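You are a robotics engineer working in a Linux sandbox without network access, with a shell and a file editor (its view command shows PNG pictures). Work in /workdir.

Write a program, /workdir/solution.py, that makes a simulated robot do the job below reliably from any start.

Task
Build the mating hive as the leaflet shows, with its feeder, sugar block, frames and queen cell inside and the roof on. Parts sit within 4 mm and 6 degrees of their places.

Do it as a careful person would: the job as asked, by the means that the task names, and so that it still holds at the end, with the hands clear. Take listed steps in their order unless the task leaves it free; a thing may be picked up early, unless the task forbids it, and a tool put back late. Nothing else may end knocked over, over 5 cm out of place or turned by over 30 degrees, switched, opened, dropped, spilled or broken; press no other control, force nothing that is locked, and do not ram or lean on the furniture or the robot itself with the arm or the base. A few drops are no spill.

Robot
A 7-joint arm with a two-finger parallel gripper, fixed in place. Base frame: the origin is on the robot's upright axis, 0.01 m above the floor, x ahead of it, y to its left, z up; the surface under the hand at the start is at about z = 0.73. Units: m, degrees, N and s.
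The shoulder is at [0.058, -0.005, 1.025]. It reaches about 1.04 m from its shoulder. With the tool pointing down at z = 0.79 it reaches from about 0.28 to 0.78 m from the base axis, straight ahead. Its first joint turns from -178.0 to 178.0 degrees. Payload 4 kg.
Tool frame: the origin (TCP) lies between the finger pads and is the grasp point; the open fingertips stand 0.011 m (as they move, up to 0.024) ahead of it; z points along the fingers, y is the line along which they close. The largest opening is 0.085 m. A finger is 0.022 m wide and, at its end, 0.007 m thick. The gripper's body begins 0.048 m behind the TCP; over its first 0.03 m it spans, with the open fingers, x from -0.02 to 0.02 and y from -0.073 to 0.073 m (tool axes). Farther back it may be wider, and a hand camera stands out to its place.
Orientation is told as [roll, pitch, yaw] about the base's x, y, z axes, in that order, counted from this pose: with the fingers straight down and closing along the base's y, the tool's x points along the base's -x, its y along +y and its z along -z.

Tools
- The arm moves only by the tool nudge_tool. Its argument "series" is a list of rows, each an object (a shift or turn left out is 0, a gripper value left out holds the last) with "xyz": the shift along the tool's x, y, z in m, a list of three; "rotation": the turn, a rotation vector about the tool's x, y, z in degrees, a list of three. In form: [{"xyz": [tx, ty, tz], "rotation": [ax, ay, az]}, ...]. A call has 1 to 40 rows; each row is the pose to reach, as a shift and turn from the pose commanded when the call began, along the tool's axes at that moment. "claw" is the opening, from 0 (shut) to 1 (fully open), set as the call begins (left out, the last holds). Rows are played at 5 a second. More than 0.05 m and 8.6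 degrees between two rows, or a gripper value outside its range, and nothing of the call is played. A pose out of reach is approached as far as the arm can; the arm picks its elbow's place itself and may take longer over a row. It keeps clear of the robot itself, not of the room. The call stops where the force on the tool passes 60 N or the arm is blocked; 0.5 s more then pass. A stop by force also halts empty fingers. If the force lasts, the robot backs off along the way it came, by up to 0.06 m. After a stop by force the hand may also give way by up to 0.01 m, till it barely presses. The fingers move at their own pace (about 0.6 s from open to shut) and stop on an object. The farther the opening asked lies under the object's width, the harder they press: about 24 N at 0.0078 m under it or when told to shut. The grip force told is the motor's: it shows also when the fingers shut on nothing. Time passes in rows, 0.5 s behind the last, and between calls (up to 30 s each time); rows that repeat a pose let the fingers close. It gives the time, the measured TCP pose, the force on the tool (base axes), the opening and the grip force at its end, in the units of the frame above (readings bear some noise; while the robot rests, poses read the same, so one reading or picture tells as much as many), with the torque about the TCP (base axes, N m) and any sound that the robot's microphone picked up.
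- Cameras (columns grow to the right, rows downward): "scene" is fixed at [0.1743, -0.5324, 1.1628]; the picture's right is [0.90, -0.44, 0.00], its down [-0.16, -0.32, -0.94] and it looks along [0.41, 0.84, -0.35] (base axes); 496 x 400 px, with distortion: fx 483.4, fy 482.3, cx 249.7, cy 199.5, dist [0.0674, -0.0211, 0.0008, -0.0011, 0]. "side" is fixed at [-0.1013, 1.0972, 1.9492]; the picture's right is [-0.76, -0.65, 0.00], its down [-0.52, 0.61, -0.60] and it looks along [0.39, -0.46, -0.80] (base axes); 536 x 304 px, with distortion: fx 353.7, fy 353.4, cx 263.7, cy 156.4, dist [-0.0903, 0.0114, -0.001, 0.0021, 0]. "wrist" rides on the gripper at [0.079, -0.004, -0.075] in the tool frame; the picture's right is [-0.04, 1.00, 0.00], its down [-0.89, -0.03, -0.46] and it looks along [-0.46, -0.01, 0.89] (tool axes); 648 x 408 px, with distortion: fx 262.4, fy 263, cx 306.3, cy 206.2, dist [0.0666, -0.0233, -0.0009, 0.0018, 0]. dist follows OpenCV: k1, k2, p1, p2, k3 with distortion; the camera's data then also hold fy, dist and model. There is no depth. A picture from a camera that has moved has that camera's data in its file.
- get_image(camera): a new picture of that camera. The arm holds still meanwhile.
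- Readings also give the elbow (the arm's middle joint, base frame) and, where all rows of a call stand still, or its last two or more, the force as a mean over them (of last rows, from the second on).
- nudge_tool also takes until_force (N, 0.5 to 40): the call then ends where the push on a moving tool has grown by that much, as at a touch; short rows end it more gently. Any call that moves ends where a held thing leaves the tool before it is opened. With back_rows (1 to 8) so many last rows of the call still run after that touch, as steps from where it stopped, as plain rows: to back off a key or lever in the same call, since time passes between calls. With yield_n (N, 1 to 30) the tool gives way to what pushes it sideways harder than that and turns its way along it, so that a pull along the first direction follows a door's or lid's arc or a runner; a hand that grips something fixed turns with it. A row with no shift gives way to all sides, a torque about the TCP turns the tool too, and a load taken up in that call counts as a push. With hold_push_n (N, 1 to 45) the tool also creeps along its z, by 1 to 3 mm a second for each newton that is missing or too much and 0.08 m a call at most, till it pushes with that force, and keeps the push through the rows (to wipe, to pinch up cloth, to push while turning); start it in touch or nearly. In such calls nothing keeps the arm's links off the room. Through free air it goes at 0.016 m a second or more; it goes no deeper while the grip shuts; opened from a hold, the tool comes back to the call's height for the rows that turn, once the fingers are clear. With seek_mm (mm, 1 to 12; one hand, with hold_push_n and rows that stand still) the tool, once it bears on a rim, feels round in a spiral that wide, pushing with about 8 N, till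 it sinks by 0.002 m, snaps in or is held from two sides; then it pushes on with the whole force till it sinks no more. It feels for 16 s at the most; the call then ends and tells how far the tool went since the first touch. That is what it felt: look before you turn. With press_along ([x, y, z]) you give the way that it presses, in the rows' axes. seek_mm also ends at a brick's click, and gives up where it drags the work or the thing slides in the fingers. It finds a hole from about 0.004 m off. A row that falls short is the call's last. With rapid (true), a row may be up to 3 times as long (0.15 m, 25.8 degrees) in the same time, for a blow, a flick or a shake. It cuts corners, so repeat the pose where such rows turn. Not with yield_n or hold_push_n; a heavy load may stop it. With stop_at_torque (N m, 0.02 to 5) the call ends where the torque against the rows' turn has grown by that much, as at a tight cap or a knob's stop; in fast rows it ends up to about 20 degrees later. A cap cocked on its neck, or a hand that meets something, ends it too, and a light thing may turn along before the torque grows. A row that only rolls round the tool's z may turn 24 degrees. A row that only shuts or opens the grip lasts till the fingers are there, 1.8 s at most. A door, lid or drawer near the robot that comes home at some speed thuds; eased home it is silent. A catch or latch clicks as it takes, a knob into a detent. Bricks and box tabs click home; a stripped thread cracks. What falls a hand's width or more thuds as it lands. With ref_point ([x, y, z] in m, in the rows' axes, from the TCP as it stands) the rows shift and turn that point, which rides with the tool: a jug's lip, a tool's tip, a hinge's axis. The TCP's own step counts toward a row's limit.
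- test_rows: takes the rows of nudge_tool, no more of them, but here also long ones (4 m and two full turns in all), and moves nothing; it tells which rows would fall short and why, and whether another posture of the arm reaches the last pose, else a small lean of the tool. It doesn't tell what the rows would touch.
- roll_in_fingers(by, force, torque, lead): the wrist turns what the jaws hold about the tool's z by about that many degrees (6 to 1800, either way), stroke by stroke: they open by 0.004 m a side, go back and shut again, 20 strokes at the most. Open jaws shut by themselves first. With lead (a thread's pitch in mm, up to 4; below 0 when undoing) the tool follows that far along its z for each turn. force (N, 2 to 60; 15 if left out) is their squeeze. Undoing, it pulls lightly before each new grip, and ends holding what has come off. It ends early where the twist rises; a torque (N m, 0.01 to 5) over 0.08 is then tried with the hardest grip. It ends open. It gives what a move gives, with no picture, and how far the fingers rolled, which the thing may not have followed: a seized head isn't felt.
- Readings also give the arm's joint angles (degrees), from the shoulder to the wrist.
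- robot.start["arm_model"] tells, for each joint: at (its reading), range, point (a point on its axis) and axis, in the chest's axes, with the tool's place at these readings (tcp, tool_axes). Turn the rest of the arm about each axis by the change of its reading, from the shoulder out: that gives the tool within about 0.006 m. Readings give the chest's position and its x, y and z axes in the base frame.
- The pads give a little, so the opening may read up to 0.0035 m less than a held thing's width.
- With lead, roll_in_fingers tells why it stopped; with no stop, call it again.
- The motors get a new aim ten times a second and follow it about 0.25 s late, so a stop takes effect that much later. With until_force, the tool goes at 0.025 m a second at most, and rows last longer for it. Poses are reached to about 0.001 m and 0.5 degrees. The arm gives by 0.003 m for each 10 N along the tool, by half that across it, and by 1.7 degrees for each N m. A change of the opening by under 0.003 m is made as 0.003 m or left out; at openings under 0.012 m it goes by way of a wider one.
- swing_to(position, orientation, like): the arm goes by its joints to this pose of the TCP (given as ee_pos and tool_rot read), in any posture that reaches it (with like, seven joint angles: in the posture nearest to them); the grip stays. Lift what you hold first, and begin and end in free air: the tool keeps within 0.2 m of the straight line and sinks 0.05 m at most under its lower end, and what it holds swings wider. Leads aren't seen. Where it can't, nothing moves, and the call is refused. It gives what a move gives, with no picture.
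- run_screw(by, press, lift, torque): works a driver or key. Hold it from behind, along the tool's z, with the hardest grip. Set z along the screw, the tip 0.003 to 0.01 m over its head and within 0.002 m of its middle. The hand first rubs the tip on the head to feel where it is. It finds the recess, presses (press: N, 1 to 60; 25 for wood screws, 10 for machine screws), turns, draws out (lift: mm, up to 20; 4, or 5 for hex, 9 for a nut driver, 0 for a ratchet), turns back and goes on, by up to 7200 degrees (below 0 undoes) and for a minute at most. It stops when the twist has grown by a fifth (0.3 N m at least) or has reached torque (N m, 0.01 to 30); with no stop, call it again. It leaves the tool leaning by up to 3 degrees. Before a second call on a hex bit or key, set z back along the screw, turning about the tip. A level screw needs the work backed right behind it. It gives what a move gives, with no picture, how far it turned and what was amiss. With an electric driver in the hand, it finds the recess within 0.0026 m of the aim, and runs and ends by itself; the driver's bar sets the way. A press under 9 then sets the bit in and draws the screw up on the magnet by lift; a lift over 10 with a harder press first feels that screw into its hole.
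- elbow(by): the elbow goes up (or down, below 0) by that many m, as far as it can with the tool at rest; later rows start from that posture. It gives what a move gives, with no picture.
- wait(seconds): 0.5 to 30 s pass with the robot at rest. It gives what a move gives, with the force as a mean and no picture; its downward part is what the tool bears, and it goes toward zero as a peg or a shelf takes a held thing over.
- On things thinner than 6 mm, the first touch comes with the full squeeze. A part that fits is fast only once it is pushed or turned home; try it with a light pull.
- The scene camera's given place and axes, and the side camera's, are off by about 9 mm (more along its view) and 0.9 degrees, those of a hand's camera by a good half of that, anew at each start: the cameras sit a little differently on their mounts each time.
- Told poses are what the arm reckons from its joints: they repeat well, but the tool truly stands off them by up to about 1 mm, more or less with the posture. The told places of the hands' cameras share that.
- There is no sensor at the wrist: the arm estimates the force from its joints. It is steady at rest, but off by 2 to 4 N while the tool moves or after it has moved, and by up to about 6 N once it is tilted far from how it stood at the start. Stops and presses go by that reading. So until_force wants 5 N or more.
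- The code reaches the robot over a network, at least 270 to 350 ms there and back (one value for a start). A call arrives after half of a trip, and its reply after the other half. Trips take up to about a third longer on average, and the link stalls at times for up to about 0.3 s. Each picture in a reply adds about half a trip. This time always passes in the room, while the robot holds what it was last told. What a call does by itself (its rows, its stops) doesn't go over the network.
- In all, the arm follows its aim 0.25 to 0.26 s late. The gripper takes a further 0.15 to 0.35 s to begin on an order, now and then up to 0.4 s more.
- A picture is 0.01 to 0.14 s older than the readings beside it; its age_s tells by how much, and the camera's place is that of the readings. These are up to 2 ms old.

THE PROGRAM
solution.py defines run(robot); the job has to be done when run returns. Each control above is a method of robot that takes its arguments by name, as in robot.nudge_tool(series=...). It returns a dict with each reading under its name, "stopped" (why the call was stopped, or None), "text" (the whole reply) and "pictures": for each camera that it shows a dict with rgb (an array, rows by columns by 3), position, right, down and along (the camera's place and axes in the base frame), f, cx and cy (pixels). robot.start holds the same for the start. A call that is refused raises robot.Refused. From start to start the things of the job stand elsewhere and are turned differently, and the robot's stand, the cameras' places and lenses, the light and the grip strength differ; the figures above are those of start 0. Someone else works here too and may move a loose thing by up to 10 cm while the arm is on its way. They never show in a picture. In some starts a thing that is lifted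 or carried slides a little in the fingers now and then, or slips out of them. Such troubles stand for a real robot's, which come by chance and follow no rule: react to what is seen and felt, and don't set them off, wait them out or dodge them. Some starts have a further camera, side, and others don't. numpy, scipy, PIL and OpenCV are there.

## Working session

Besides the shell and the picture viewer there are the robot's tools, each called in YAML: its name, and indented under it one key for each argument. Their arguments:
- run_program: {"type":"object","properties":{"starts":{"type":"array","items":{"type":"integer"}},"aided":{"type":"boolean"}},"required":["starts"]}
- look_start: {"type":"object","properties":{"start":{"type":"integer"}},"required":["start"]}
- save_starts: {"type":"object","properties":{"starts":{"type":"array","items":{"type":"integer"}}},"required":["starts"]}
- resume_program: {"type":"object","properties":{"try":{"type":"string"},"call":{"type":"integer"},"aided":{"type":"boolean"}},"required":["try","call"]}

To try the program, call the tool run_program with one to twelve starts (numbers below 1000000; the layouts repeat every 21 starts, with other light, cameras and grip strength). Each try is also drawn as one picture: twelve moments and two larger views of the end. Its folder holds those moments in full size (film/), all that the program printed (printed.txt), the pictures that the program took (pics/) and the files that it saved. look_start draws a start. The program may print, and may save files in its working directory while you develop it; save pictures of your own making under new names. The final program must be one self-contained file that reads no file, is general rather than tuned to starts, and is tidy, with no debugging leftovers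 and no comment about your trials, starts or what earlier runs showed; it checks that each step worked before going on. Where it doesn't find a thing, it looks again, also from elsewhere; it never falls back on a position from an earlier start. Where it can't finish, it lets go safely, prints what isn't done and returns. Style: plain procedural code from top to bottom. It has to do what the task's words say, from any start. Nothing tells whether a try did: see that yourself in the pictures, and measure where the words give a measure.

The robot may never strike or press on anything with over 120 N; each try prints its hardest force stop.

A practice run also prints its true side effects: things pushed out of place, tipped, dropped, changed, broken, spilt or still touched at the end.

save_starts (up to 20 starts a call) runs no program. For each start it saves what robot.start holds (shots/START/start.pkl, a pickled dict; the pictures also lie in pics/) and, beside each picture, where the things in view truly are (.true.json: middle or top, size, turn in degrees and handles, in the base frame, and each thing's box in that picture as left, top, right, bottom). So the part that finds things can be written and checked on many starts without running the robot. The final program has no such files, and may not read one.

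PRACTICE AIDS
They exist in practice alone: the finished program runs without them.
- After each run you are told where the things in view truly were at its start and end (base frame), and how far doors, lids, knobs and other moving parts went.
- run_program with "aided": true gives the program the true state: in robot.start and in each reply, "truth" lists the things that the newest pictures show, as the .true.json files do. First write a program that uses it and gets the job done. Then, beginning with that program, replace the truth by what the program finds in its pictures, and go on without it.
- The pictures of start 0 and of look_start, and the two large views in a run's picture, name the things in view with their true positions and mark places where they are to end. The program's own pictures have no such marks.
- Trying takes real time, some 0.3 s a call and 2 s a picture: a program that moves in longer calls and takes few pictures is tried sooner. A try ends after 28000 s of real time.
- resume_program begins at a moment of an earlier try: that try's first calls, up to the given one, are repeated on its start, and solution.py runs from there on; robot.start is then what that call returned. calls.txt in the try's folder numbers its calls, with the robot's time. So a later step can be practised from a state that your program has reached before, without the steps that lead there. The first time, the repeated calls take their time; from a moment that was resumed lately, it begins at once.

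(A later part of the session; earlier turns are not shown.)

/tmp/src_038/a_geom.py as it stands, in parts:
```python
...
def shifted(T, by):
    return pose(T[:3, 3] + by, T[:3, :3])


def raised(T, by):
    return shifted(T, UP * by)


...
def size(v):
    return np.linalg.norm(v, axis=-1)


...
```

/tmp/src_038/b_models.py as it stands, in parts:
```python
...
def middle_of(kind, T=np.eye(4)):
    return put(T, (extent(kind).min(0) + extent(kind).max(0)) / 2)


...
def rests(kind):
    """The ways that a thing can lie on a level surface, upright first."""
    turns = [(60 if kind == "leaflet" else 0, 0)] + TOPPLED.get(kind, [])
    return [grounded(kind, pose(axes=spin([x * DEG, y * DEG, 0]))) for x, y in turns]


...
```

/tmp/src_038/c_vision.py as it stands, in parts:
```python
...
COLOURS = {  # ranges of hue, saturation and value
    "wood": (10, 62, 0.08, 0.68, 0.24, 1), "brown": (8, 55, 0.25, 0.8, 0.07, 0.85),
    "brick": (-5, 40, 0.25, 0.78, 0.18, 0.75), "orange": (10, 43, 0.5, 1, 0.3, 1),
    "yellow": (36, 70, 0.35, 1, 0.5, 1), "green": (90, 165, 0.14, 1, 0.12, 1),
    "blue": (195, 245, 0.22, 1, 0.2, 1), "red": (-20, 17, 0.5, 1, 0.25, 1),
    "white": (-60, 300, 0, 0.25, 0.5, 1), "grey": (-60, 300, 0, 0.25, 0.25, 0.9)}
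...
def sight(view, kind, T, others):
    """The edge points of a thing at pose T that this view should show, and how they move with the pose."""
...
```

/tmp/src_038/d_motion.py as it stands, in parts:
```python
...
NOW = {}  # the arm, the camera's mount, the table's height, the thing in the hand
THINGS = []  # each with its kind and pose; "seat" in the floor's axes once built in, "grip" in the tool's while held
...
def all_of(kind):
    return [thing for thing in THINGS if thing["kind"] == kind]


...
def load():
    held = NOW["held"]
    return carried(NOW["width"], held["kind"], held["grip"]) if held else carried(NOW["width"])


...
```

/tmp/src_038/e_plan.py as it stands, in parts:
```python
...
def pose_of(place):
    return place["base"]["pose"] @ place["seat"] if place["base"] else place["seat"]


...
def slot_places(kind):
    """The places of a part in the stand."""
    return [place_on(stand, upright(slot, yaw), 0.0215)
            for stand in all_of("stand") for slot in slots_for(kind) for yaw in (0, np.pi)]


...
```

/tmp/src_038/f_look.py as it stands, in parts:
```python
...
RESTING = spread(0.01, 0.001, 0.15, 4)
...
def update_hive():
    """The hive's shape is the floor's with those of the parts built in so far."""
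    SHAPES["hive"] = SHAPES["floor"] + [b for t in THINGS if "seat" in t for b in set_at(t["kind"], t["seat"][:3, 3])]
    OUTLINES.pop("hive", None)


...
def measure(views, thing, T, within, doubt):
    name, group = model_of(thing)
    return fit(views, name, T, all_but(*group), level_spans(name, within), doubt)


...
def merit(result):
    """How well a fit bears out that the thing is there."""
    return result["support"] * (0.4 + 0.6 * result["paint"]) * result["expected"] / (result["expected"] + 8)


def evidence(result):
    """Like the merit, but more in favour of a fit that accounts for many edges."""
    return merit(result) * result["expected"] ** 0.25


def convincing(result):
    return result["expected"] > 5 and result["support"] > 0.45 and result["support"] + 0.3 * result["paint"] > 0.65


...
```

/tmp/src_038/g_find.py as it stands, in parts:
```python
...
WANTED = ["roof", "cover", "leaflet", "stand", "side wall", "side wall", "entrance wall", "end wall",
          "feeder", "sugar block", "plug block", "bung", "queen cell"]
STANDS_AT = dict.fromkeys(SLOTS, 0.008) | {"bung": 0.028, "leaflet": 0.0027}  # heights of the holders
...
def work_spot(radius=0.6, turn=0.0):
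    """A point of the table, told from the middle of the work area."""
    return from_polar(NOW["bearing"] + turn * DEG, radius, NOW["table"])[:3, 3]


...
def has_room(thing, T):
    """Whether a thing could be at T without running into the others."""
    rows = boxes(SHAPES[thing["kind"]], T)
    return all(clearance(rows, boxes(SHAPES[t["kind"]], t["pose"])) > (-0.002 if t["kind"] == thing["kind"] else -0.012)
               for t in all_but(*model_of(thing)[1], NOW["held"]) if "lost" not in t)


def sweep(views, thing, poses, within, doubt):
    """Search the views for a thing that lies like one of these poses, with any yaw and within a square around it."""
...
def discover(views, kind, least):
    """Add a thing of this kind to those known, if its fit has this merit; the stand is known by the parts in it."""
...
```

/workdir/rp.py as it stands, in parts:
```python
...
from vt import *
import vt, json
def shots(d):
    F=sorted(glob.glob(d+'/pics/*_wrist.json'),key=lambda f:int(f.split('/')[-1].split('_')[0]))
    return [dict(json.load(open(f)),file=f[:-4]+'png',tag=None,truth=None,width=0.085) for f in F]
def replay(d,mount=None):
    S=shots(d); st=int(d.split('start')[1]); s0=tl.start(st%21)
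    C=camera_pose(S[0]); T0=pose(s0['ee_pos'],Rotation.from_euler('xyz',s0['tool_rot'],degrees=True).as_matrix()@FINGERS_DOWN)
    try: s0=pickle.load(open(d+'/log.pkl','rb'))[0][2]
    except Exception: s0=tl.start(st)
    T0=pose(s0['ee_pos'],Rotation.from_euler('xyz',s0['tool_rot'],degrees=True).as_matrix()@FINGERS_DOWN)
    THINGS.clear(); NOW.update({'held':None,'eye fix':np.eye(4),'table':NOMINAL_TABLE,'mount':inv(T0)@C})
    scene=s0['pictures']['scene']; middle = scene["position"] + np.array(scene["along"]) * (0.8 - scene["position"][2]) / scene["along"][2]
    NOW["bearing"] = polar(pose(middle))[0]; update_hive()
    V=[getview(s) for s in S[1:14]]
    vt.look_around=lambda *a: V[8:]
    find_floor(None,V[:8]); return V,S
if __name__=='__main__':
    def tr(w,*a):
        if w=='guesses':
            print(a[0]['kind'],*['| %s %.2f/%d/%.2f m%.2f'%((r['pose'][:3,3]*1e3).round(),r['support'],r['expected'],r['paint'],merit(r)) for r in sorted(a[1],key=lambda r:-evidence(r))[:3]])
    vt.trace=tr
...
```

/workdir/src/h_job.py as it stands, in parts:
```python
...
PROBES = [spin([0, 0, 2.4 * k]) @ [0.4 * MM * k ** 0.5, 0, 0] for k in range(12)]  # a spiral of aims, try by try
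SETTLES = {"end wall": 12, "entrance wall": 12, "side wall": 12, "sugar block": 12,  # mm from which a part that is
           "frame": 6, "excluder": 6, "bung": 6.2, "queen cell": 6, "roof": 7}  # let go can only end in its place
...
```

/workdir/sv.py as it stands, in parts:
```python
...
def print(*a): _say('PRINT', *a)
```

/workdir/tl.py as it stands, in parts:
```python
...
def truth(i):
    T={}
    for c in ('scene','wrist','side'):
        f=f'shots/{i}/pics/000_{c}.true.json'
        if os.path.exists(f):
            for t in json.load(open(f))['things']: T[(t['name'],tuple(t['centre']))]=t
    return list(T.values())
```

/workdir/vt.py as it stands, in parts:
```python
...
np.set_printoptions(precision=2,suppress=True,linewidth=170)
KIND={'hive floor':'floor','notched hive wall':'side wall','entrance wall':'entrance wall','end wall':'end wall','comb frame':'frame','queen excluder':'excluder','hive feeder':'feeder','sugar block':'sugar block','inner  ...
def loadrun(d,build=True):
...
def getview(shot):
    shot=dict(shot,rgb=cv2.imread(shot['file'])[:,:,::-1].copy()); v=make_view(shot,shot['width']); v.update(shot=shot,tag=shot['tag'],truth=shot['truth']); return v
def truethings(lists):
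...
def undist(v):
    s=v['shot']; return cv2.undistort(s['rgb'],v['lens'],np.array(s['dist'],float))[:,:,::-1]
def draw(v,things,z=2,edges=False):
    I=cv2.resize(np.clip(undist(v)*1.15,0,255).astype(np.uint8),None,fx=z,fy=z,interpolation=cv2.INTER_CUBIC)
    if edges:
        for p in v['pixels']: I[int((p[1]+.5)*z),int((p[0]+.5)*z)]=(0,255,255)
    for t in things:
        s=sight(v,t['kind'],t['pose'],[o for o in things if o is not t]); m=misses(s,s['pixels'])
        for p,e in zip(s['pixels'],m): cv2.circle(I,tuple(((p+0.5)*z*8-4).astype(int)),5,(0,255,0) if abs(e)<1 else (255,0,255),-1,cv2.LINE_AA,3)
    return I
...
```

View /workdir/v/a.png

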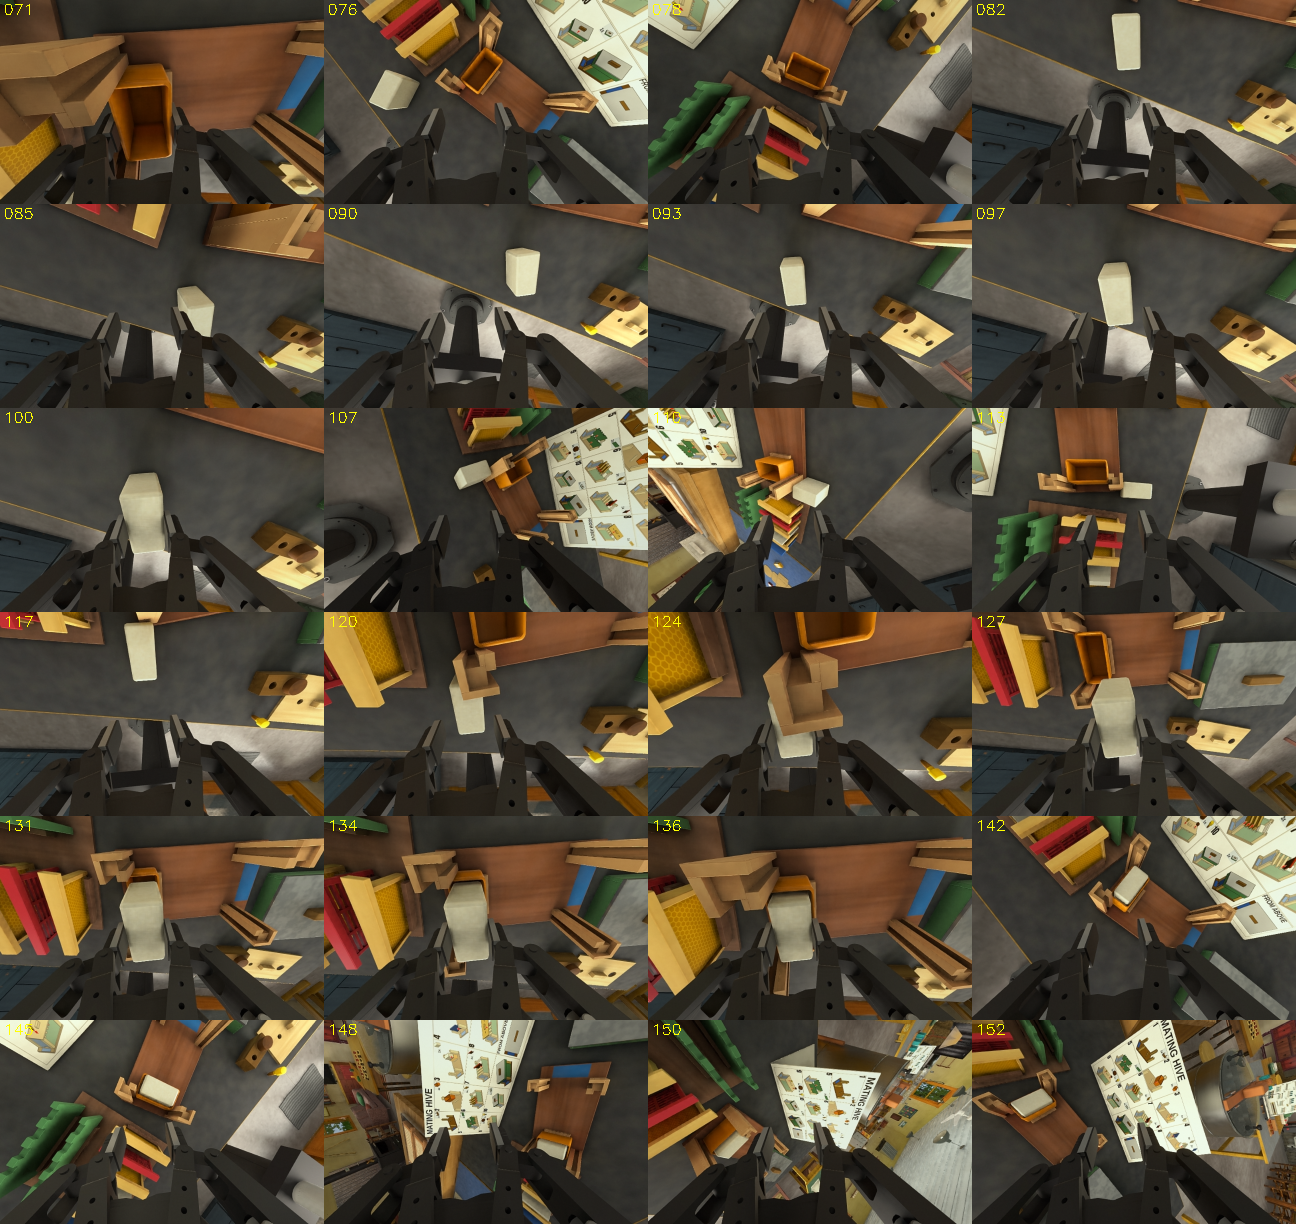

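```bash
cd /workdir && cat > /tmp/a.py <<'E'
import sys; sys.path.insert(0,'/workdir')
from rp import *
V,S=replay('runs/038_start166')
for k in WANTED[:7]: discover(V,k,0.52)
pickle.dump((THINGS,NOW),open('/tmp/w166.pkl','wb'))
th=dict(kind='end wall'); lying=[shifted(r,work_spot()) for r in rests('end wall')]
R=sweep(V,th,lying,0.7,RESTING)+sweep(V,th,[raised(lying[0],0.008)],0.7,RESTING)
for r in R: print((r['pose'][:3,3]*1e3).round(),r['pose'][2,2].round(2),'%.2f/%d/%.2f m%.3f e%.2f'%(r['support'],r['expected'],r['paint'],merit(r),evidence(r)),convincing(r))
r=max(R[:-3] or R,key=evidence)
cv2.imwrite('v/a.png',np.vstack([np.hstack([draw(V[k],[dict(th,pose=r['pose'])]+all_of('leaflet'),z=1) for k in ks]) for ks in ((2,3),(9,11))]))
E
python /tmp/a.py; sed -n '/^def fit(/,/^def hand_eye/p' src/c_vision.py
```

```text
def fit(views, kind, T, others, spans, doubt):
    """The pose near T at which a thing agrees best with the views.

    `spans` holds the three steps within which it is sought, `doubt` the covariance of T's error."""
    first, trust = T, np.linalg.inv(doubt)
    for scale in (1.0, 0.3):
        T = nudged(T, best_step([sight(view, kind, T, others) for view in views], spans * scale))
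    for limits in ((1.6, 1.2, 1.2), (1.0, 0.7, 0.7, 0.7)):
        sights, seen_at = [sight(view, kind, T, others) for view in views], T
        weights = [s["weight"] * np.where(crowded(s), 0.1, 1) for s in sights]
        for limit in limits:
            knowledge, pull, agreed, sharp = trust.copy(), trust @ gap(T, first), 0.0, 0.0
            for s, weight in zip(sights, weights):
                miss = misses(s, project(s["view"], put(T @ inv(seen_at), s["points"])))
                rates = dot(s["rates"].swapaxes(1, 2), s["normal"][:, None])
                weight = 2 * weight / (1 + (miss / limit) ** 2) ** 2 * (miss < 9)
                knowledge += rates.T @ (rates * weight[:, None])
                pull += rates.T @ (weight * miss)
                agreed += s["weight"] @ (np.abs(miss) < 1.0)
                sharp += s["weight"] @ (1 / (1 + 4 * miss ** 2))
            T = nudged(T, np.linalg.solve(knowledge, pull))
    expected = sum(s["weight"].sum() for s in sights)
    paint = [np.concatenate([s["paint"].get(name, []) for s in sights]) for name in COLOURS]
    right, asked = (sum(count(hits) / (len(hits) + 30) for hits in paint) for count in (np.sum, len))
    return dict(pose=T, doubt=np.linalg.inv(knowledge), support=agreed / (expected + 1), expected=expected,
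                sharp=sharp / (expected + 1), paint=(right + 0.03) / (asked + 0.03))


def spread(shift, height, tilt, turn):
    return np.diag(np.square([shift, shift, height, tilt * DEG, tilt * DEG, turn * DEG]))


def level_spans(kind, within):
    """Steps of a thing over the table that move none of its points much farther than `within`."""
    radius = size(outline(kind)["point"][:, :2]).max()
    return np.diag([within, within, 0, 0, 0, min(within / radius, 12 * DEG) * (kind not in ROUND)])[[0, 1, 5]]


def hand_eye(views, results, T):Traceback (most recent call last):
  File "/tmp/a.py", line 3, in <module>
    V,S=replay('runs/038_start166')
        ~~~~~~^^^^^^^^^^^^^^^^^^^^^
  File "/workdir/rp.py", line 18, in replay
    find_floor(None,V[:8]); return V,S
    ~~~~~~~~~~^^^^^^^^^^^^
  File "/workdir/src/g_find.py", line 206, in find_floor
    trace("floor", max(results, key=lambda r: merit(r) * min(r["expected"], 250)))
    ^^^^^
NameError: name 'trace' is not defined. Did you mean: 'track'? Or did you forget to import 'trace'?
```

```bash
cd /workdir && sed -i 's/^import vt, json/import vt, json\nvt.trace=lambda *a: None/' rp.py && python /tmp/a.py
```

```text
[ 723. -479.  751.] -0.0 0.43/75/0.39 m0.248 e0.73 False
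[ 755. -353.  749.] -0.0 0.25/203/0.17 m0.121 e0.46 False
[707. 231. 745.] 1.0 0.50/148/0.84 m0.425 e1.48 True
[ 695. -432.  751.] 0.0 0.48/42/0.50 m0.280 e0.71 False
[ 750. -476.  751.] 0.0 0.48/43/0.49 m0.278 e0.71 False
[1031.  -91.  750.] -0.0 0.98/61/1.00 m0.871 e2.44 True
[707. 229. 754.] 1.0 0.85/154/0.60 m0.618 e2.18 True
[ 826. -106.  755.] 1.0 0.25/432/0.25 m0.134 e0.61 False
[839. -49. 754.] 1.0 0.18/504/0.30 m0.100 e0.48 False
[ 824. -277.  753.] 1.0 0.08/423/0.35 m0.051 e0.23 False
```

```bash
cd /workdir && cat > mg.py <<'E'
"""margins of the start recognition: true fits against the best false ones"""
from rp import *
import rp
from multiprocessing import Pool
def one(d):
    st=int(d.split('start')[1]); out=[]
    try:
        V,S=replay(d)
        try: TT=truethings([l[2].get('truth') for l in pickle.load(open(d+'/log.pkl','rb'))[:34]])
        except FileNotFoundError: TT=truethings([tl.truth(st)])
        if not THINGS: return [(d,'NOFLOOR')]
        for k in WANTED:
            if k not in('leaflet','stand','plug block'):
                th=dict(kind=k); lying=[shifted(r,work_spot()) for r in rests(k)]
                R=[measure(V,th,pose_of(p),0.014,RESTING) for p in slot_places(k)]+sweep(V,th,[raised(lying[0],STANDS_AT.get(k,0))],0.7,RESTING)+sweep(V,th,lying[k not in STANDS_AT:],0.7,RESTING)
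                for r in R:
                    r['true']=any(t['kind']==k and size(middle_of(k,t['pose'])[:2]-middle_of(k,r['pose'])[:2])<0.025 for t in TT)
                    r['share']=r['expected']/max(1,sum(sight(v,k,r['pose'],[])['weight'].sum() for v in V))
                R=[r for r in R if has_room(th,r['pose'])]
                out.append((d,k,R)); G=[r for r in R if r['true']]
                if G: THINGS.append(dict(kind=k,pose=max(G,key=evidence)['pose']))
            else: discover(V,k,0.45)
    except Exception as e: out.append((d,repr(e)))
    pickle.dump(out,open('/tmp/mg/%s.pkl'%d[5:],'wb'))
    return out
if __name__=='__main__':
    os.makedirs('/tmp/mg',exist_ok=True)
    Pool(2).map(one,sys.argv[1:],1)
E
cat > /tmp/a.py <<'E'
import sys; sys.path.insert(0,'/workdir')
from rp import *
T,N=pickle.load(open('/tmp/w166.pkl','rb')); THINGS[:]=T; NOW.update(N); update_hive()
V=[getview(s) for s in shots('runs/038_start166')[1:14]]
P=measure(V,dict(kind='end wall'),pose_of(slot_places('end wall')[2]),0.014,RESTING)['pose']
for v in V:
    hsv=cv2.cvtColor(undist(v)[:,:,::-1].astype(np.float32)/255,cv2.COLOR_RGB2HSV)
    C=[sight(dict(v,colours={n:hsv[...,c] for n in COLOURS}),'end wall',P,THINGS)['paint'].get('white',[]) for c in range(3)]
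    if len(C[0]): print([np.percentile(c,[20,50,80]) for c in C[1:]])
E
python /tmp/a.py; ls -d runs/02[1-6]_start* | wc -l; (nohup python mg.py runs/038_start1{66,64,65,67,68,69,70,71,72,73,74} runs/027_start1{54,55,56,58,59,60,61,62,63} runs/028_start* runs/026_start* runs/025_start* runs/021_start* > /tmp/mg.txt 2>&1 &)
```

```text
[array([0.19, 0.19, 0.19]), array([0.71, 0.72, 0.73])]
[array([0.18, 0.19, 0.19]), array([0.73, 0.73, 0.74])]
[array([0.18, 0.19, 0.19]), array([0.74, 0.75, 0.75])]
[array([0.32, 0.37, 0.48]), array([0.62, 0.64, 0.65])]
[array([0.29, 0.3 , 0.31]), array([0.72, 0.76, 0.78])]
33
```

```bash
cd /workdir && cat > mg2.py <<'E'
from vt import *
import collections
T=collections.defaultdict(list); F=[]
fs=sorted(glob.glob('/tmp/mg/*.pkl')); print(len(fs))
blur=lambda r:1e3*np.sqrt(r['doubt'][0,0]+r['doubt'][1,1])
for f in fs:
    for o in pickle.load(open(f,'rb')):
        if len(o)==2: print(o); continue
        d,k,R=o; G=[r for r in R if r['true']]; B=[r for r in R if not r['true'] and convincing(r)]
        if not G: print(d,k,'no true',[(r['pose'][:2,3],round(merit(r),2)) for r in B[:1]]); continue
        g=max(G,key=evidence); T[k].append((merit(g),g['share'],blur(g),g['paint'],evidence(g)))
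        for b in sorted(B,key=evidence)[-1:]: F.append((evidence(b)/evidence(g),d[5:],k,'m%.2f/%.2f exp %d share %.2f blur %.1f up %.0f'%(merit(b),merit(g),b['expected'],b['share'],blur(b),b['pose'][2,2])))
for k,v in T.items(): v=np.array(v); print(k,len(v),'min',v.min(0),'med',np.median(v,0),'blur max %.2f'%v[:,2].max())
for f in sorted(F)[::-1][:22]: print('%.2f'%f[0],*f[1:])
E
sleep 575
```

```text
(no output)
```

```bash
while pgrep -f "python m[g].py" >/dev/null; do sleep 10; done; echo done
```

```text
done
```

```bash
cd /workdir; tail -5 /tmp/mg.txt; ls /tmp/mg | wc -l; ps aux | grep mg.py | head; cat mg.py; cat mg2.py
```

```text
16
agent    11908  0.0  0.0   4320  2612 ?        S    20:04   0:00 grep mg.py
"""margins of the start recognition: true fits against the best false ones"""
from rp import *
import rp
from multiprocessing import Pool
def one(d):
    st=int(d.split('start')[1]); out=[]
    try:
        V,S=replay(d)
        try: TT=truethings([l[2].get('truth') for l in pickle.load(open(d+'/log.pkl','rb'))[:34]])
        except FileNotFoundError: TT=truethings([tl.truth(st)])
        if not THINGS: return [(d,'NOFLOOR')]
        for k in WANTED:
            if k not in('leaflet','stand','plug block'):
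                th=dict(kind=k); lying=[shifted(r,work_spot()) for r in rests(k)]
                R=[measure(V,th,pose_of(p),0.014,RESTING) for p in slot_places(k)]+sweep(V,th,[raised(lying[0],STANDS_AT.get(k,0))],0.7,RESTING)+sweep(V,th,lying[k not in STANDS_AT:],0.7,RESTING)
                for r in R:
                    r['true']=any(t['kind']==k and size(middle_of(k,t['pose'])[:2]-middle_of(k,r['pose'])[:2])<0.025 for t in TT)
                    r['share']=r['expected']/max(1,sum(sight(v,k,r['pose'],[])['weight'].sum() for v in V))
                R=[r for r in R if has_room(th,r['pose'])]
                out.append((d,k,R)); G=[r for r in R if r['true']]
                if G: THINGS.append(dict(kind=k,pose=max(G,key=evidence)['pose']))
            else: discover(V,k,0.45)
    except Exception as e: out.append((d,repr(e)))
    pickle.dump(out,open('/tmp/mg/%s.pkl'%d[5:],'wb'))
    return out
if __name__=='__main__':
    os.makedirs('/tmp/mg',exist_ok=True)
    Pool(2).map(one,sys.argv[1:],1)
from vt import *
import collections
T=collections.defaultdict(list); F=[]
fs=sorted(glob.glob('/tmp/mg/*.pkl')); print(len(fs))
blur=lambda r:1e3*np.sqrt(r['doubt'][0,0]+r['doubt'][1,1])
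for f in fs:
    for o in pickle.load(open(f,'rb')):
        if len(o)==2: print(o); continue
        d,k,R=o; G=[r for r in R if r['true']]; B=[r for r in R if not r['true'] and convincing(r)]
        if not G: print(d,k,'no true',[(r['pose'][:2,3],round(merit(r),2)) for r in B[:1]]); continue
        g=max(G,key=evidence); T[k].append((merit(g),g['share'],blur(g),g['paint'],evidence(g)))
        for b in sorted(B,key=evidence)[-1:]: F.append((evidence(b)/evidence(g),d[5:],k,'m%.2f/%.2f exp %d share %.2f blur %.1f up %.0f'%(merit(b),merit(g),b['expected'],b['share'],blur(b),b['pose'][2,2])))
for k,v in T.items(): v=np.array(v); print(k,len(v),'min',v.min(0),'med',np.median(v,0),'blur max %.2f'%v[:,2].max())
for f in sorted(F)[::-1][:22]: print('%.2f'%f[0],*f[1:])
```

```bash
cd /workdir; cat src/g_find.py
```

```text
# ---------------------------------------------------------------- finding the things

NOMINAL_TABLE = 0.73
WANTED = ["roof", "cover", "leaflet", "stand", "side wall", "side wall", "entrance wall", "end wall",
          "feeder", "sugar block", "plug block", "bung", "queen cell"]
STANDS_AT = dict.fromkeys(SLOTS, 0.008) | {"bung": 0.028, "leaflet": 0.0027}  # heights of the holders


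def viewpoint(target, distance, roll, lean, sway=0, lift=12):
    """The tool pose that has the target `lift` degrees above the middle of the camera's picture."""
    axes = from_polar(polar(pose(target))[0], 0, 0, sway * DEG, -lean * DEG, roll * DEG)[:3, :3]
    camera = pose(axes=axes) @ NOW["mount"]
    return pose(target - distance * camera[:3, :3] @ [0, -np.sin(lift * DEG), np.cos(lift * DEG)] - camera[:3, 3], axes)


def work_spot(radius=0.6, turn=0.0):
    """A point of the table, told from the middle of the work area."""
    return from_polar(NOW["bearing"] + turn * DEG, radius, NOW["table"])[:3, 3]


def look_from(robot, tools):
    """Pictures from those of these tool poses to which the way is free."""
    views = []
    for T in tools:
        rise(robot)
        if way_across(NOW["aim"], T, load()):
            travel(robot, T)
            views.append(look(robot))
    return views or [look(robot)]


def survey(robot, farther=0.0):
    """Pictures of the whole work area from well above it: along its far side, and back along its near side."""
    stops = [(0.68, turn, 0.42, 24) for turn in range(-52, 53, 26)] + [(0.5, turn, 0.36, 10) for turn in (38, 0, -38)]
    tools = [viewpoint(work_spot(radius + farther, turn), distance, 0, lean + 150 * farther, lift=8)
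             for radius, turn, distance, lean in stops]
    return look_from(robot, [eased(T) for T in tools])


def look_around(robot, target, distance, count):
    """Pictures of a point from several sides, from about this far."""
    rows, obstacles = load(), boxes_of(all_but(NOW["held"]))
    angles = grid(np.arange(-count, count + 1) * 26, np.arange(-18, 46, 9), np.arange(-24, 25, 12))
    for far in distance + np.arange(6) * 0.04:
        tools = np.array([viewpoint(target, far, *a) for a in angles])
        usable = [k for k in np.flatnonzero((strain(tools) < 0.7) & (size(angles[:, 1:]) < 46))
                  if depth_under(tools[k], rows) < -0.02 and room_along([tools[k]], rows, obstacles) > 0.019]
        if len(usable) > 10 * count:
            break
    if not usable:
        return survey(robot)
    angles, chosen = angles[usable] * [0.3, 1, 1], [0]
    while len(chosen) < count:
        chosen.append(np.argmax(size(angles[:, None] - angles[chosen]).min(1)))
    return look_from(robot, [tools[usable[k]] for k in sorted(chosen, reverse=bool(polar(NOW["aim"])[5] > 0))])


def has_room(thing, T):
    """Whether a thing could be at T without running into the others."""
    rows = boxes(SHAPES[thing["kind"]], T)
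    return all(clearance(rows, boxes(SHAPES[t["kind"]], t["pose"])) > (-0.002 if t["kind"] == thing["kind"] else -0.012)
               for t in all_but(*model_of(thing)[1], NOW["held"]) if "lost" not in t)


def sweep(views, thing, poses, within, doubt):
    """Search the views for a thing that lies like one of these poses, with any yaw and within a square around it."""
    groups, count = ([views], 24) if thing["kind"] == "leaflet" else ([[view] for view in views], 3)
    found = [(score, T, group) for group in groups for rest in poses
             for score, T in search(group, model_of(thing)[0], rest, within, count) if has_room(thing, T)]
    found, guesses = sorted(found, key=lambda f: -f[0])[:5 + count + 2 * len(poses)], []
    for result in sorted((measure(group, thing, T, 0.01, doubt) for _, T, group in found), key=merit, reverse=True):
        if merit(result) > 0.2 and not any(near(T, result["pose"], 0.006, 20) for T in guesses):
            guesses += both_ways(thing, result["pose"])
    results = [measure(views, thing, T, 0.01, doubt) for T in guesses[:3 + len(poses)]]
    return [result for result in results if has_room(thing, result["pose"])]


def turned_over(kind, T):
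    """T, and T turned in each way that leaves the thing's box much as it is."""
    middle, count = pose(middle_of(kind)), 4 if len(solid(SHAPES[kind])) == 1 else 2
    return [T @ middle @ pose(axes=spin([k * 2 * np.pi / count, 0, 0]) @ spin([0, 0, yaw])) @ inv(middle)
            for k in range(count) for yaw in (0, np.pi)]


def leaning_fits(views, thing, middle, within):
    """Fits of a part that may lean on something, around a point of the table."""
    known, found = [t for t in all_but(NOW["held"]) if "lost" not in t], []
    views = [unexplained(view, known) for view in views]
    for T in search_leaning(views, thing["kind"], middle, within):
        if not any(near(T, other, 0.008, 20) for other in found):
            found.append(T)
    best = max((measure_freely(views, thing, T) for T in found[:8]), key=evidence)
    whole = sum(sight(view, thing["kind"], best["pose"], [])["weight"].sum() for view in views)
    return [measure_freely(views, thing, T) for T in turned_over(thing["kind"], best["pose"])
            if best["expected"] > 0.3 * whole]


def hollowness(views, T):
    """How much darker than its rim the mouth of a feeder at T looks, in the views that face it."""
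    rim, mouth = (put(T, grid([-x, x], range(-24, 25, 6), [58]) * MM) for x in (22, 7))
    return sum((0.88 * look_up(view["light"], project(view, rim)) - look_up(view["light"], project(view, mouth))).sum()
               for view in views if put(inv(T), eye_of(view)[:3, 3])[2] > 0.1)


def recognise(views, thing, middle, within):
    """The best fit of a thing around a point of the table, however it lies; None if the views don't show it."""
    kind = thing["kind"]
    lying = [shifted(rest, middle) for rest in rests(kind)]
    places = slot_places(kind) + [p for step in STEPS if step[0] == kind for p in hive_places(step)[:1]]
    twins = [t["pose"] for t in all_but(thing) if t["kind"] == kind]
    results = [measure(views, thing, T, 0.014, RESTING) for T in [pose_of(p) for p in places] + [thing.get("pose")]
               if T is not None and not any(near(T, twin, 0.018) for twin in twins)]
    for poses in ([raised(lying[0], STANDS_AT.get(kind, 0))], lying[kind not in STANDS_AT:]):
        results = sorted(results + sweep(views, thing, poses, within, RESTING), key=merit, reverse=True)
        if results and merit(results[0]) > 0.62:
            break
    if "lost" in thing and places:
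        guesses = results[:3] + list(filter(convincing, leaning_fits(views, thing, middle, within)))
        results += [dict(measure_freely(views, thing, guess["pose"]), leaning=True) for guess in guesses]
    trace("guesses", thing, results)
    best = max(filter(convincing, results), key=lambda r: evidence(r) * (1 - 0.06 * ("leaning" in r)), default=None)
    if best and kind == "feeder":
        best["pose"] = max(turned_over(kind, best["pose"])[::4], key=lambda T: hollowness(views, T))
    return best


def as_fallen(kind, T, start):
    """Of the poses that look like T, the one that a part falling from the pose `start` most likely took."""
    if kind in ROUND and abs(T[2, 2]) < 0.9:
        return T @ upright((0, 0, 0), np.arctan2(T[2, 1], T[2, 0]))
    if len(SHAPES[kind]) > 1:
        return T
    away = UP + 0.3 * unit((middle_of(kind, T) - start[:3, 3]) * [1, 1, 0])
    return max(turned_over(kind, T)[::2], key=lambda P: P[:3, 2] @ away + 0.6 * abs(P[:3, 1] @ start[:3, 1]))


def seek(robot, thing):
    """Find a thing that isn't where it was: first around that place, then all over the table."""
    thing["lost"] = True
    middle = np.r_[thing["pose"][:2, 3], NOW["table"]]
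    result = recognise(look_around(robot, middle + 0.04 * UP, 0.32, 3), thing, middle, 0.22)
    if not result:
        result = recognise(survey(robot), thing, work_spot(), 0.7)
    if not result:
        raise Trouble(f"the {thing['kind']} isn't to be seen")
    trace("sought", thing, result)
    relocate(thing, as_fallen(thing["kind"], result["pose"], thing["pose"]))
    del thing["lost"]


def review(robot, T):
    """Check by the last picture that the loose things around T haven't been moved."""
    for thing in all_but(NOW["held"], *all_of("leaflet")):
        before = thing["pose"]
        if "seat" not in thing and "lost" not in thing and near(before, T, 0.3):
            result = measure([NOW["view"]], thing, before, 0.005, RESTING)
            if result["expected"] > 25 and result["support"] < 0.35:
                trace("neighbour", thing, result)
                seek(robot, thing)
                if not near(before, thing["pose"], 0.012):
                    return False
    return True


def missing():
    return [kind for k, kind in enumerate(WANTED) if WANTED[:k + 1].count(kind) > len(all_of(kind))]


def discover(views, kind, least):
    """Add a thing of this kind to those known, if its fit has this merit; the stand is known by the parts in it."""
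    bearing, radius = polar(all_of("floor")[0]["pose"])[:2]
    behind_hive = from_polar(bearing, radius + 0.27, NOW["table"])[:3, 3], 0.3
    area = behind_hive if kind == "leaflet" else (work_spot(), 0.7)
    result = recognise(views, dict(kind="full stand" if kind == "stand" else kind), *area)
    if not result or merit(result) < least:
        return
    THINGS.append(dict(kind=kind, pose=result["pose"]))
    if kind == "stand":
        THINGS.extend(dict(kind=part, pose=result["pose"] @ pose(slot))
                      for part in ("frame", "excluder") for slot in slots_for(part))


def calibrate(views, floor):
    """Find how the camera sits on the hand, and the table's height, from views of the hive's floor."""
    T = floor["pose"]
    for depths in (np.arange(-3, 4) * 0.008, [0]):
        results = [max((measure([view], floor, shifted(T, depth * eye_of(view)[:3, 2]), 0.012, ROUGH)
                        for depth in depths), key=merit) for view in views]
        good = [k for k, result in enumerate(results) if merit(result) > 0.45 and result["expected"] > 100]
        if len(good) < 4:
            return False
        NOW["eye fix"], T, discord = hand_eye([views[k] for k in good], [results[k] for k in good], T)
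    trace("calibrated", results, discord, T)
    floor["pose"], NOW["table"] = T, T[2, 3]
    return discord < 2.5


def find_floor(robot, views):
    """Find the hive's floor in these views and set the camera right by it; gives the further views taken."""
    floor, levels = dict(kind="floor"), [pose(work_spot() + z * UP) for z in (-0.008, 0.012)]
    results = [result for view in views for result in sweep([view], floor, levels, 0.6, ROUGH)]
    if not results:
        return []
    trace("floor", max(results, key=lambda r: merit(r) * min(r["expected"], 250)))
    floor["pose"] = max(results, key=lambda r: merit(r) * min(r["expected"], 250))["pose"]
    closer = look_around(robot, floor["pose"][:3, 3] + 0.06 * UP, 0.27, 5)
    if calibrate(views + closer, floor):
        THINGS.append(floor)
    else:
        NOW["eye fix"] = np.eye(4)
    return closer


def find_everything(robot):
    """Look the table over, from farther and nearer, until all things of the job are known."""
    scene = robot.start["pictures"]["scene"]
    middle = scene["position"] + np.array(scene["along"]) * (0.8 - scene["position"][2]) / scene["along"][2]
    NOW["bearing"] = polar(pose(middle))[0]
    update_hive()
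    move(robot, [raised(NOW["aim"], 0.08)])
    unwind(robot, from_polar(NOW["bearing"] - 52 * DEG, 0.5, 1.1))
    set_opening(robot, FULL_OPENING)
    for farther, least in ((0.0, 0.52), (-0.06, 0.45), (0.07, 0.4), (0.0, 0.0)):
        views = survey(robot, farther)
        if not THINGS:
            views += find_floor(robot, views)
        for kind in missing() if THINGS else []:
            discover(views, kind, least)
        if not missing():
            break
    trace("known")
    if lacking := set(missing()) - {"leaflet", "plug block"}:
        raise Trouble("not to be seen: " + ", ".join(sorted(lacking)))
    footprints = np.concatenate([extent(t["kind"], t["pose"]) for t in THINGS if t["kind"] != "leaflet"])
    NOW["table edges"] = ConvexHull(footprints[:, :2]).equations
```

```bash
cd /workdir; python mg2.py; grep -n "COLOURS" -A14 src/c_vision.py | head -70; grep -n "def merit" -A22 src/*.py | cut -d- -f3- | head -60
```

```text
16
roof 16 min [0.83 0.95 0.09 0.91 4.12] med [0.92 0.97 0.11 1.   4.87] blur max 0.24
cover 16 min [0.7  0.96 0.08 0.84 3.07] med [0.85 1.   0.11 1.   4.8 ] blur max 0.38
side wall 32 min [0.69 0.63 0.18 0.87 3.1 ] med [0.81 0.77 0.25 1.   3.52] blur max 0.35
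entrance wall 16 min [0.77 0.5  0.28 0.92 2.63] med [0.84 0.56 0.33 1.   2.98] blur max 0.45
end wall 16 min [0.62 0.5  0.27 0.6  2.19] med [0.85 0.6  0.34 1.   3.12] blur max 0.41
feeder 16 min [0.75 0.74 0.1  0.82 3.4 ] med [0.88 0.99 0.14 0.93 4.47] blur max 0.24
sugar block 16 min [0.86 0.86 0.1  0.94 3.35] med [0.94 0.99 0.17 1.   4.11] blur max 0.27
bung 16 min [0.56 0.51 0.12 0.91 2.04] med [0.68 0.62 0.18 1.   2.56] blur max 0.63
queen cell 16 min [0.48 0.82 0.17 0.46 1.89] med [0.66 1.   0.23 1.   2.57] blur max 0.44
1.11 038_start166 end wall m0.87/0.62 exp 61 share 0.20 blur 10.0 up -0
0.97 038_start169 end wall m0.70/0.77 exp 164 share 0.39 blur 0.7 up 0
0.93 027_start159 end wall m0.75/0.71 exp 107 share 0.28 blur 0.6 up -0
0.90 038_start168 side wall m0.66/0.80 exp 356 share 0.48 blur 0.3 up 0
0.89 038_start170 end wall m0.82/0.85 exp 135 share 0.34 blur 10.0 up -0
0.84 038_start164 end wall m0.84/0.87 exp 124 share 0.32 blur 0.8 up 0
0.77 038_start168 cover m0.51/0.70 exp 455 share 0.26 blur 0.2 up 1
0.73 038_start167 end wall m0.76/0.88 exp 74 share 0.22 blur 1.2 up -0
0.73 027_start156 side wall m0.68/0.73 exp 145 share 0.26 blur 0.5 up 0
0.72 027_start158 end wall m0.74/0.87 exp 105 share 0.32 blur 0.7 up -0
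0.71 038_start168 bung m0.43/0.64 exp 129 share 0.59 blur 1.0 up 0
0.70 038_start174 end wall m0.66/0.80 exp 115 share 0.30 blur 0.7 up -0
0.70 027_start154 end wall m0.56/0.81 exp 127 share 0.31 blur 0.9 up 0
0.69 038_start166 bung m0.42/0.62 exp 151 share 0.51 blur 0.9 up 0
0.66 027_start154 cover m0.65/0.87 exp 637 share 0.34 blur 0.6 up 1
0.65 038_start173 cover m0.59/0.82 exp 651 share 0.39 blur 0.3 up 1
0.62 038_start165 end wall m0.75/0.87 exp 82 share 0.22 blur 0.9 up 0
0.60 027_start158 cover m0.57/0.81 exp 542 share 0.32 blur 0.2 up 1
0.57 027_start156 cover m0.50/0.78 exp 488 share 0.30 blur 0.2 up 1
0.57 027_start159 entrance wall m0.41/0.81 exp 209 share 1.00 blur 0.7 up -0
0.55 038_start169 cover m0.53/0.82 exp 468 share 0.27 blur 1.0 up 1
0.55 027_start155 end wall m0.67/0.87 exp 58 share 0.20 blur 1.2 up -0
80:COLOURS = {  # ranges of hue, saturation and value
81-    "wood": (10, 62, 0.08, 0.68, 0.24, 1), "brown": (8, 55, 0.25, 0.8, 0.07, 0.85),
82-    "brick": (-5, 40, 0.25, 0.78, 0.18, 0.75), "orange": (10, 43, 0.5, 1, 0.3, 1),
83-    "yellow": (36, 70, 0.35, 1, 0.5, 1), "green": (90, 165, 0.14, 1, 0.12, 1),
84-    "blue": (195, 245, 0.22, 1, 0.2, 1), "red": (-20, 17, 0.5, 1, 0.25, 1),
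85-    "white": (-60, 300, 0, 0.25, 0.5, 1), "grey": (-60, 300, 0, 0.25, 0.25, 0.9)}
86-
87-
88-def camera_pose(shot):
89-    axes = np.array([shot["right"], shot["down"], shot["along"]], float).T
90-    return pose(shot["position"], Rotation.from_matrix(axes).as_matrix())
91-
92-
93-def picture_edges(image, valid):
94-    """Edge points to a fraction of a pixel, with the angle of each one's normal."""
--
115:    maps = {name: cv2.inRange(hsv, limits[::2], limits[1::2]) > 0 for name, limits in COLOURS.items()}
116-    maps["wood"] |= maps["white"] & (image[..., :2].min(2) > 247)
117-    return maps
118-
119-
120-def edge_keys(pixels, angles):
121-    return np.c_[pixels, 2 * np.cos(2 * angles), 2 * np.sin(2 * angles)]
122-
123-
124-def make_view(shot, width):
125-    """A picture of the hand's camera without its distortion, with its edges and the distances to them."""
126-    rows, columns = shot["rgb"].shape[:2]
127-    lens = np.array([[shot["f"], 0, shot["cx"] - 0.5], [0, shot.get("fy", shot["f"]), shot["cy"] - 0.5], [0, 0, 1]])
128-    maps = cv2.initUndistortRectifyMap(lens, np.array(shot.get("dist", [0] * 5), float), None, lens,
129-                                       (columns, rows), cv2.CV_32FC1)
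--
257:    paint = [np.concatenate([s["paint"].get(name, []) for s in sights]) for name in COLOURS]
258-    right, asked = (sum(count(hits) / (len(hits) + 30) for hits in paint) for count in (np.sum, len))
259-    return dict(pose=T, doubt=np.linalg.inv(knowledge), support=agreed / (expected + 1), expected=expected,
260-                sharp=sharp / (expected + 1), paint=(right + 0.03) / (asked + 0.03))
261-
262-
263-def spread(shift, height, tilt, turn):
264-    return np.diag(np.square([shift, shift, height, tilt * DEG, tilt * DEG, turn * DEG]))
265-
266-
267-def level_spans(kind, within):
268-    """Steps of a thing over the table that move none of its points much farther than `within`."""
269-    radius = size(outline(kind)["point"][:, :2]).max()
270-    return np.diag([within, within, 0, 0, 0, min(within / radius, 12 * DEG) * (kind not in ROUND)])[[0, 1, 5]]
271-
src/f_look.py:52:def merit(result):
    """How well a fit bears out that the thing is there."""
    return result["support"] * (0.4 + 0.6 * result["paint"]) * result["expected"] / (result["expected"] + 8)


def evidence(result):
    """Like the merit, but more in favour of a fit that accounts for many edges."""
    return merit(result) * result["expected"] ** 0.25


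def convincing(result):
    return result["expected"] > 5 and result["support"] > 0.45 and result["support"] + 0.3 * result["paint"] > 0.65


def fit_grip(view, name, T, others, fingers, sure, spans):
    """Fit the held part; `sure` and `spans` (mm, degrees) tell how it may shift and turn in the axes of `fingers`."""
    axes, units = fingers[:3, :3], np.repeat([MM, DEG], 3)
    lever = np.block([[axes, np.cross(axes.T, T[:3, 3] - fingers[:3, 3]).T], [np.zeros((3, 3)), axes]])
    steps = np.diag(spans * units)[np.argsort(spans)[3:]]
    return fit([view], name, T, others, steps @ lever.T, lever @ np.diag((sure * units) ** 2) @ lever.T)


def learn_grip(view, T):
```

```bash
cd /workdir; kill 11841 11849 11850; sed -n 1,51p src/f_look.py; cat rp.py
```

```text
# ---------------------------------------------------------------- keeping track of the things

RESTING = spread(0.01, 0.001, 0.15, 4)
SEATED = spread(0.003, 0.0007, 0.3, 2)
ROUGH = spread(0.01, 0.008, 1, 3)
FREE = spread(0.01, 0.01, 8, 8)


def model_of(thing):
    """The shape by which a thing is recognised, and the things that it stands for."""
    if thing["kind"] == "floor":
        return "hive", [thing] + [t for t in THINGS if "seat" in t]
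    return thing["kind"], [thing]


def update_hive():
    """The hive's shape is the floor's with those of the parts built in so far."""
    SHAPES["hive"] = SHAPES["floor"] + [b for t in THINGS if "seat" in t for b in set_at(t["kind"], t["seat"][:3, 3])]
    OUTLINES.pop("hive", None)


def relocate(thing, T):
    """Note a new pose for a thing, and for those that stand on it."""
    riders = [t for t in all_but(thing, NOW["held"]) if "seat" in t and thing["kind"] == "floor"
              or t["kind"] in GRIPS and origin_of(t)["base"] is thing]
    for rider in riders:
        rider["pose"] = T @ inv(thing["pose"]) @ rider["pose"]
    thing["pose"] = T


def measure(views, thing, T, within, doubt):
    name, group = model_of(thing)
    return fit(views, name, T, all_but(*group), level_spans(name, within), doubt)


def measure_freely(views, thing, T):
    """Fit a thing that may stand higher or lower than at T, or lean."""
    name, group = model_of(thing)
    for spans in (np.diag([0, 0, 0.012, 12 * DEG, 12 * DEG, 0])[2:5], np.eye(6)[:3] * 0.008, level_spans(name, 0.003)):
        result = fit(views, name, T, all_but(*group), spans, FREE)
        T = result["pose"]
    return result


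def both_ways(thing, T):
    """T, and T turned end for end if the thing looks nearly the same that way."""
    return [T] + [T @ upright((0, 0, 0), np.pi)] * (thing["kind"] in ("side wall", "cover"))


"""replay the first survey of any run from its saved pictures"""
from vt import *
import vt, json
vt.trace=lambda *a: None
def shots(d):
    F=sorted(glob.glob(d+'/pics/*_wrist.json'),key=lambda f:int(f.split('/')[-1].split('_')[0]))
    return [dict(json.load(open(f)),file=f[:-4]+'png',tag=None,truth=None,width=0.085) for f in F]
def replay(d,mount=None):
    S=shots(d); st=int(d.split('start')[1]); s0=tl.start(st%21)
    C=camera_pose(S[0]); T0=pose(s0['ee_pos'],Rotation.from_euler('xyz',s0['tool_rot'],degrees=True).as_matrix()@FINGERS_DOWN)
    try: s0=pickle.load(open(d+'/log.pkl','rb'))[0][2]
    except Exception: s0=tl.start(st)
    T0=pose(s0['ee_pos'],Rotation.from_euler('xyz',s0['tool_rot'],degrees=True).as_matrix()@FINGERS_DOWN)
    THINGS.clear(); NOW.update({'held':None,'eye fix':np.eye(4),'table':NOMINAL_TABLE,'mount':inv(T0)@C})
    scene=s0['pictures']['scene']; middle = scene["position"] + np.array(scene["along"]) * (0.8 - scene["position"][2]) / scene["along"][2]
    NOW["bearing"] = polar(pose(middle))[0]; update_hive()
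    V=[getview(s) for s in S[1:14]]
    vt.look_around=lambda *a: V[8:]
    find_floor(None,V[:8]); return V,S
if __name__=='__main__':
    def tr(w,*a):
        if w=='guesses':
            print(a[0]['kind'],*['| %s %.2f/%d/%.2f m%.2f'%((r['pose'][:3,3]*1e3).round(),r['support'],r['expected'],r['paint'],merit(r)) for r in sorted(a[1],key=lambda r:-evidence(r))[:3]])
    vt.trace=tr
    V,S=replay(sys.argv[1])
    for k in WANTED: discover(V,k,0.52)
    print(missing())
```

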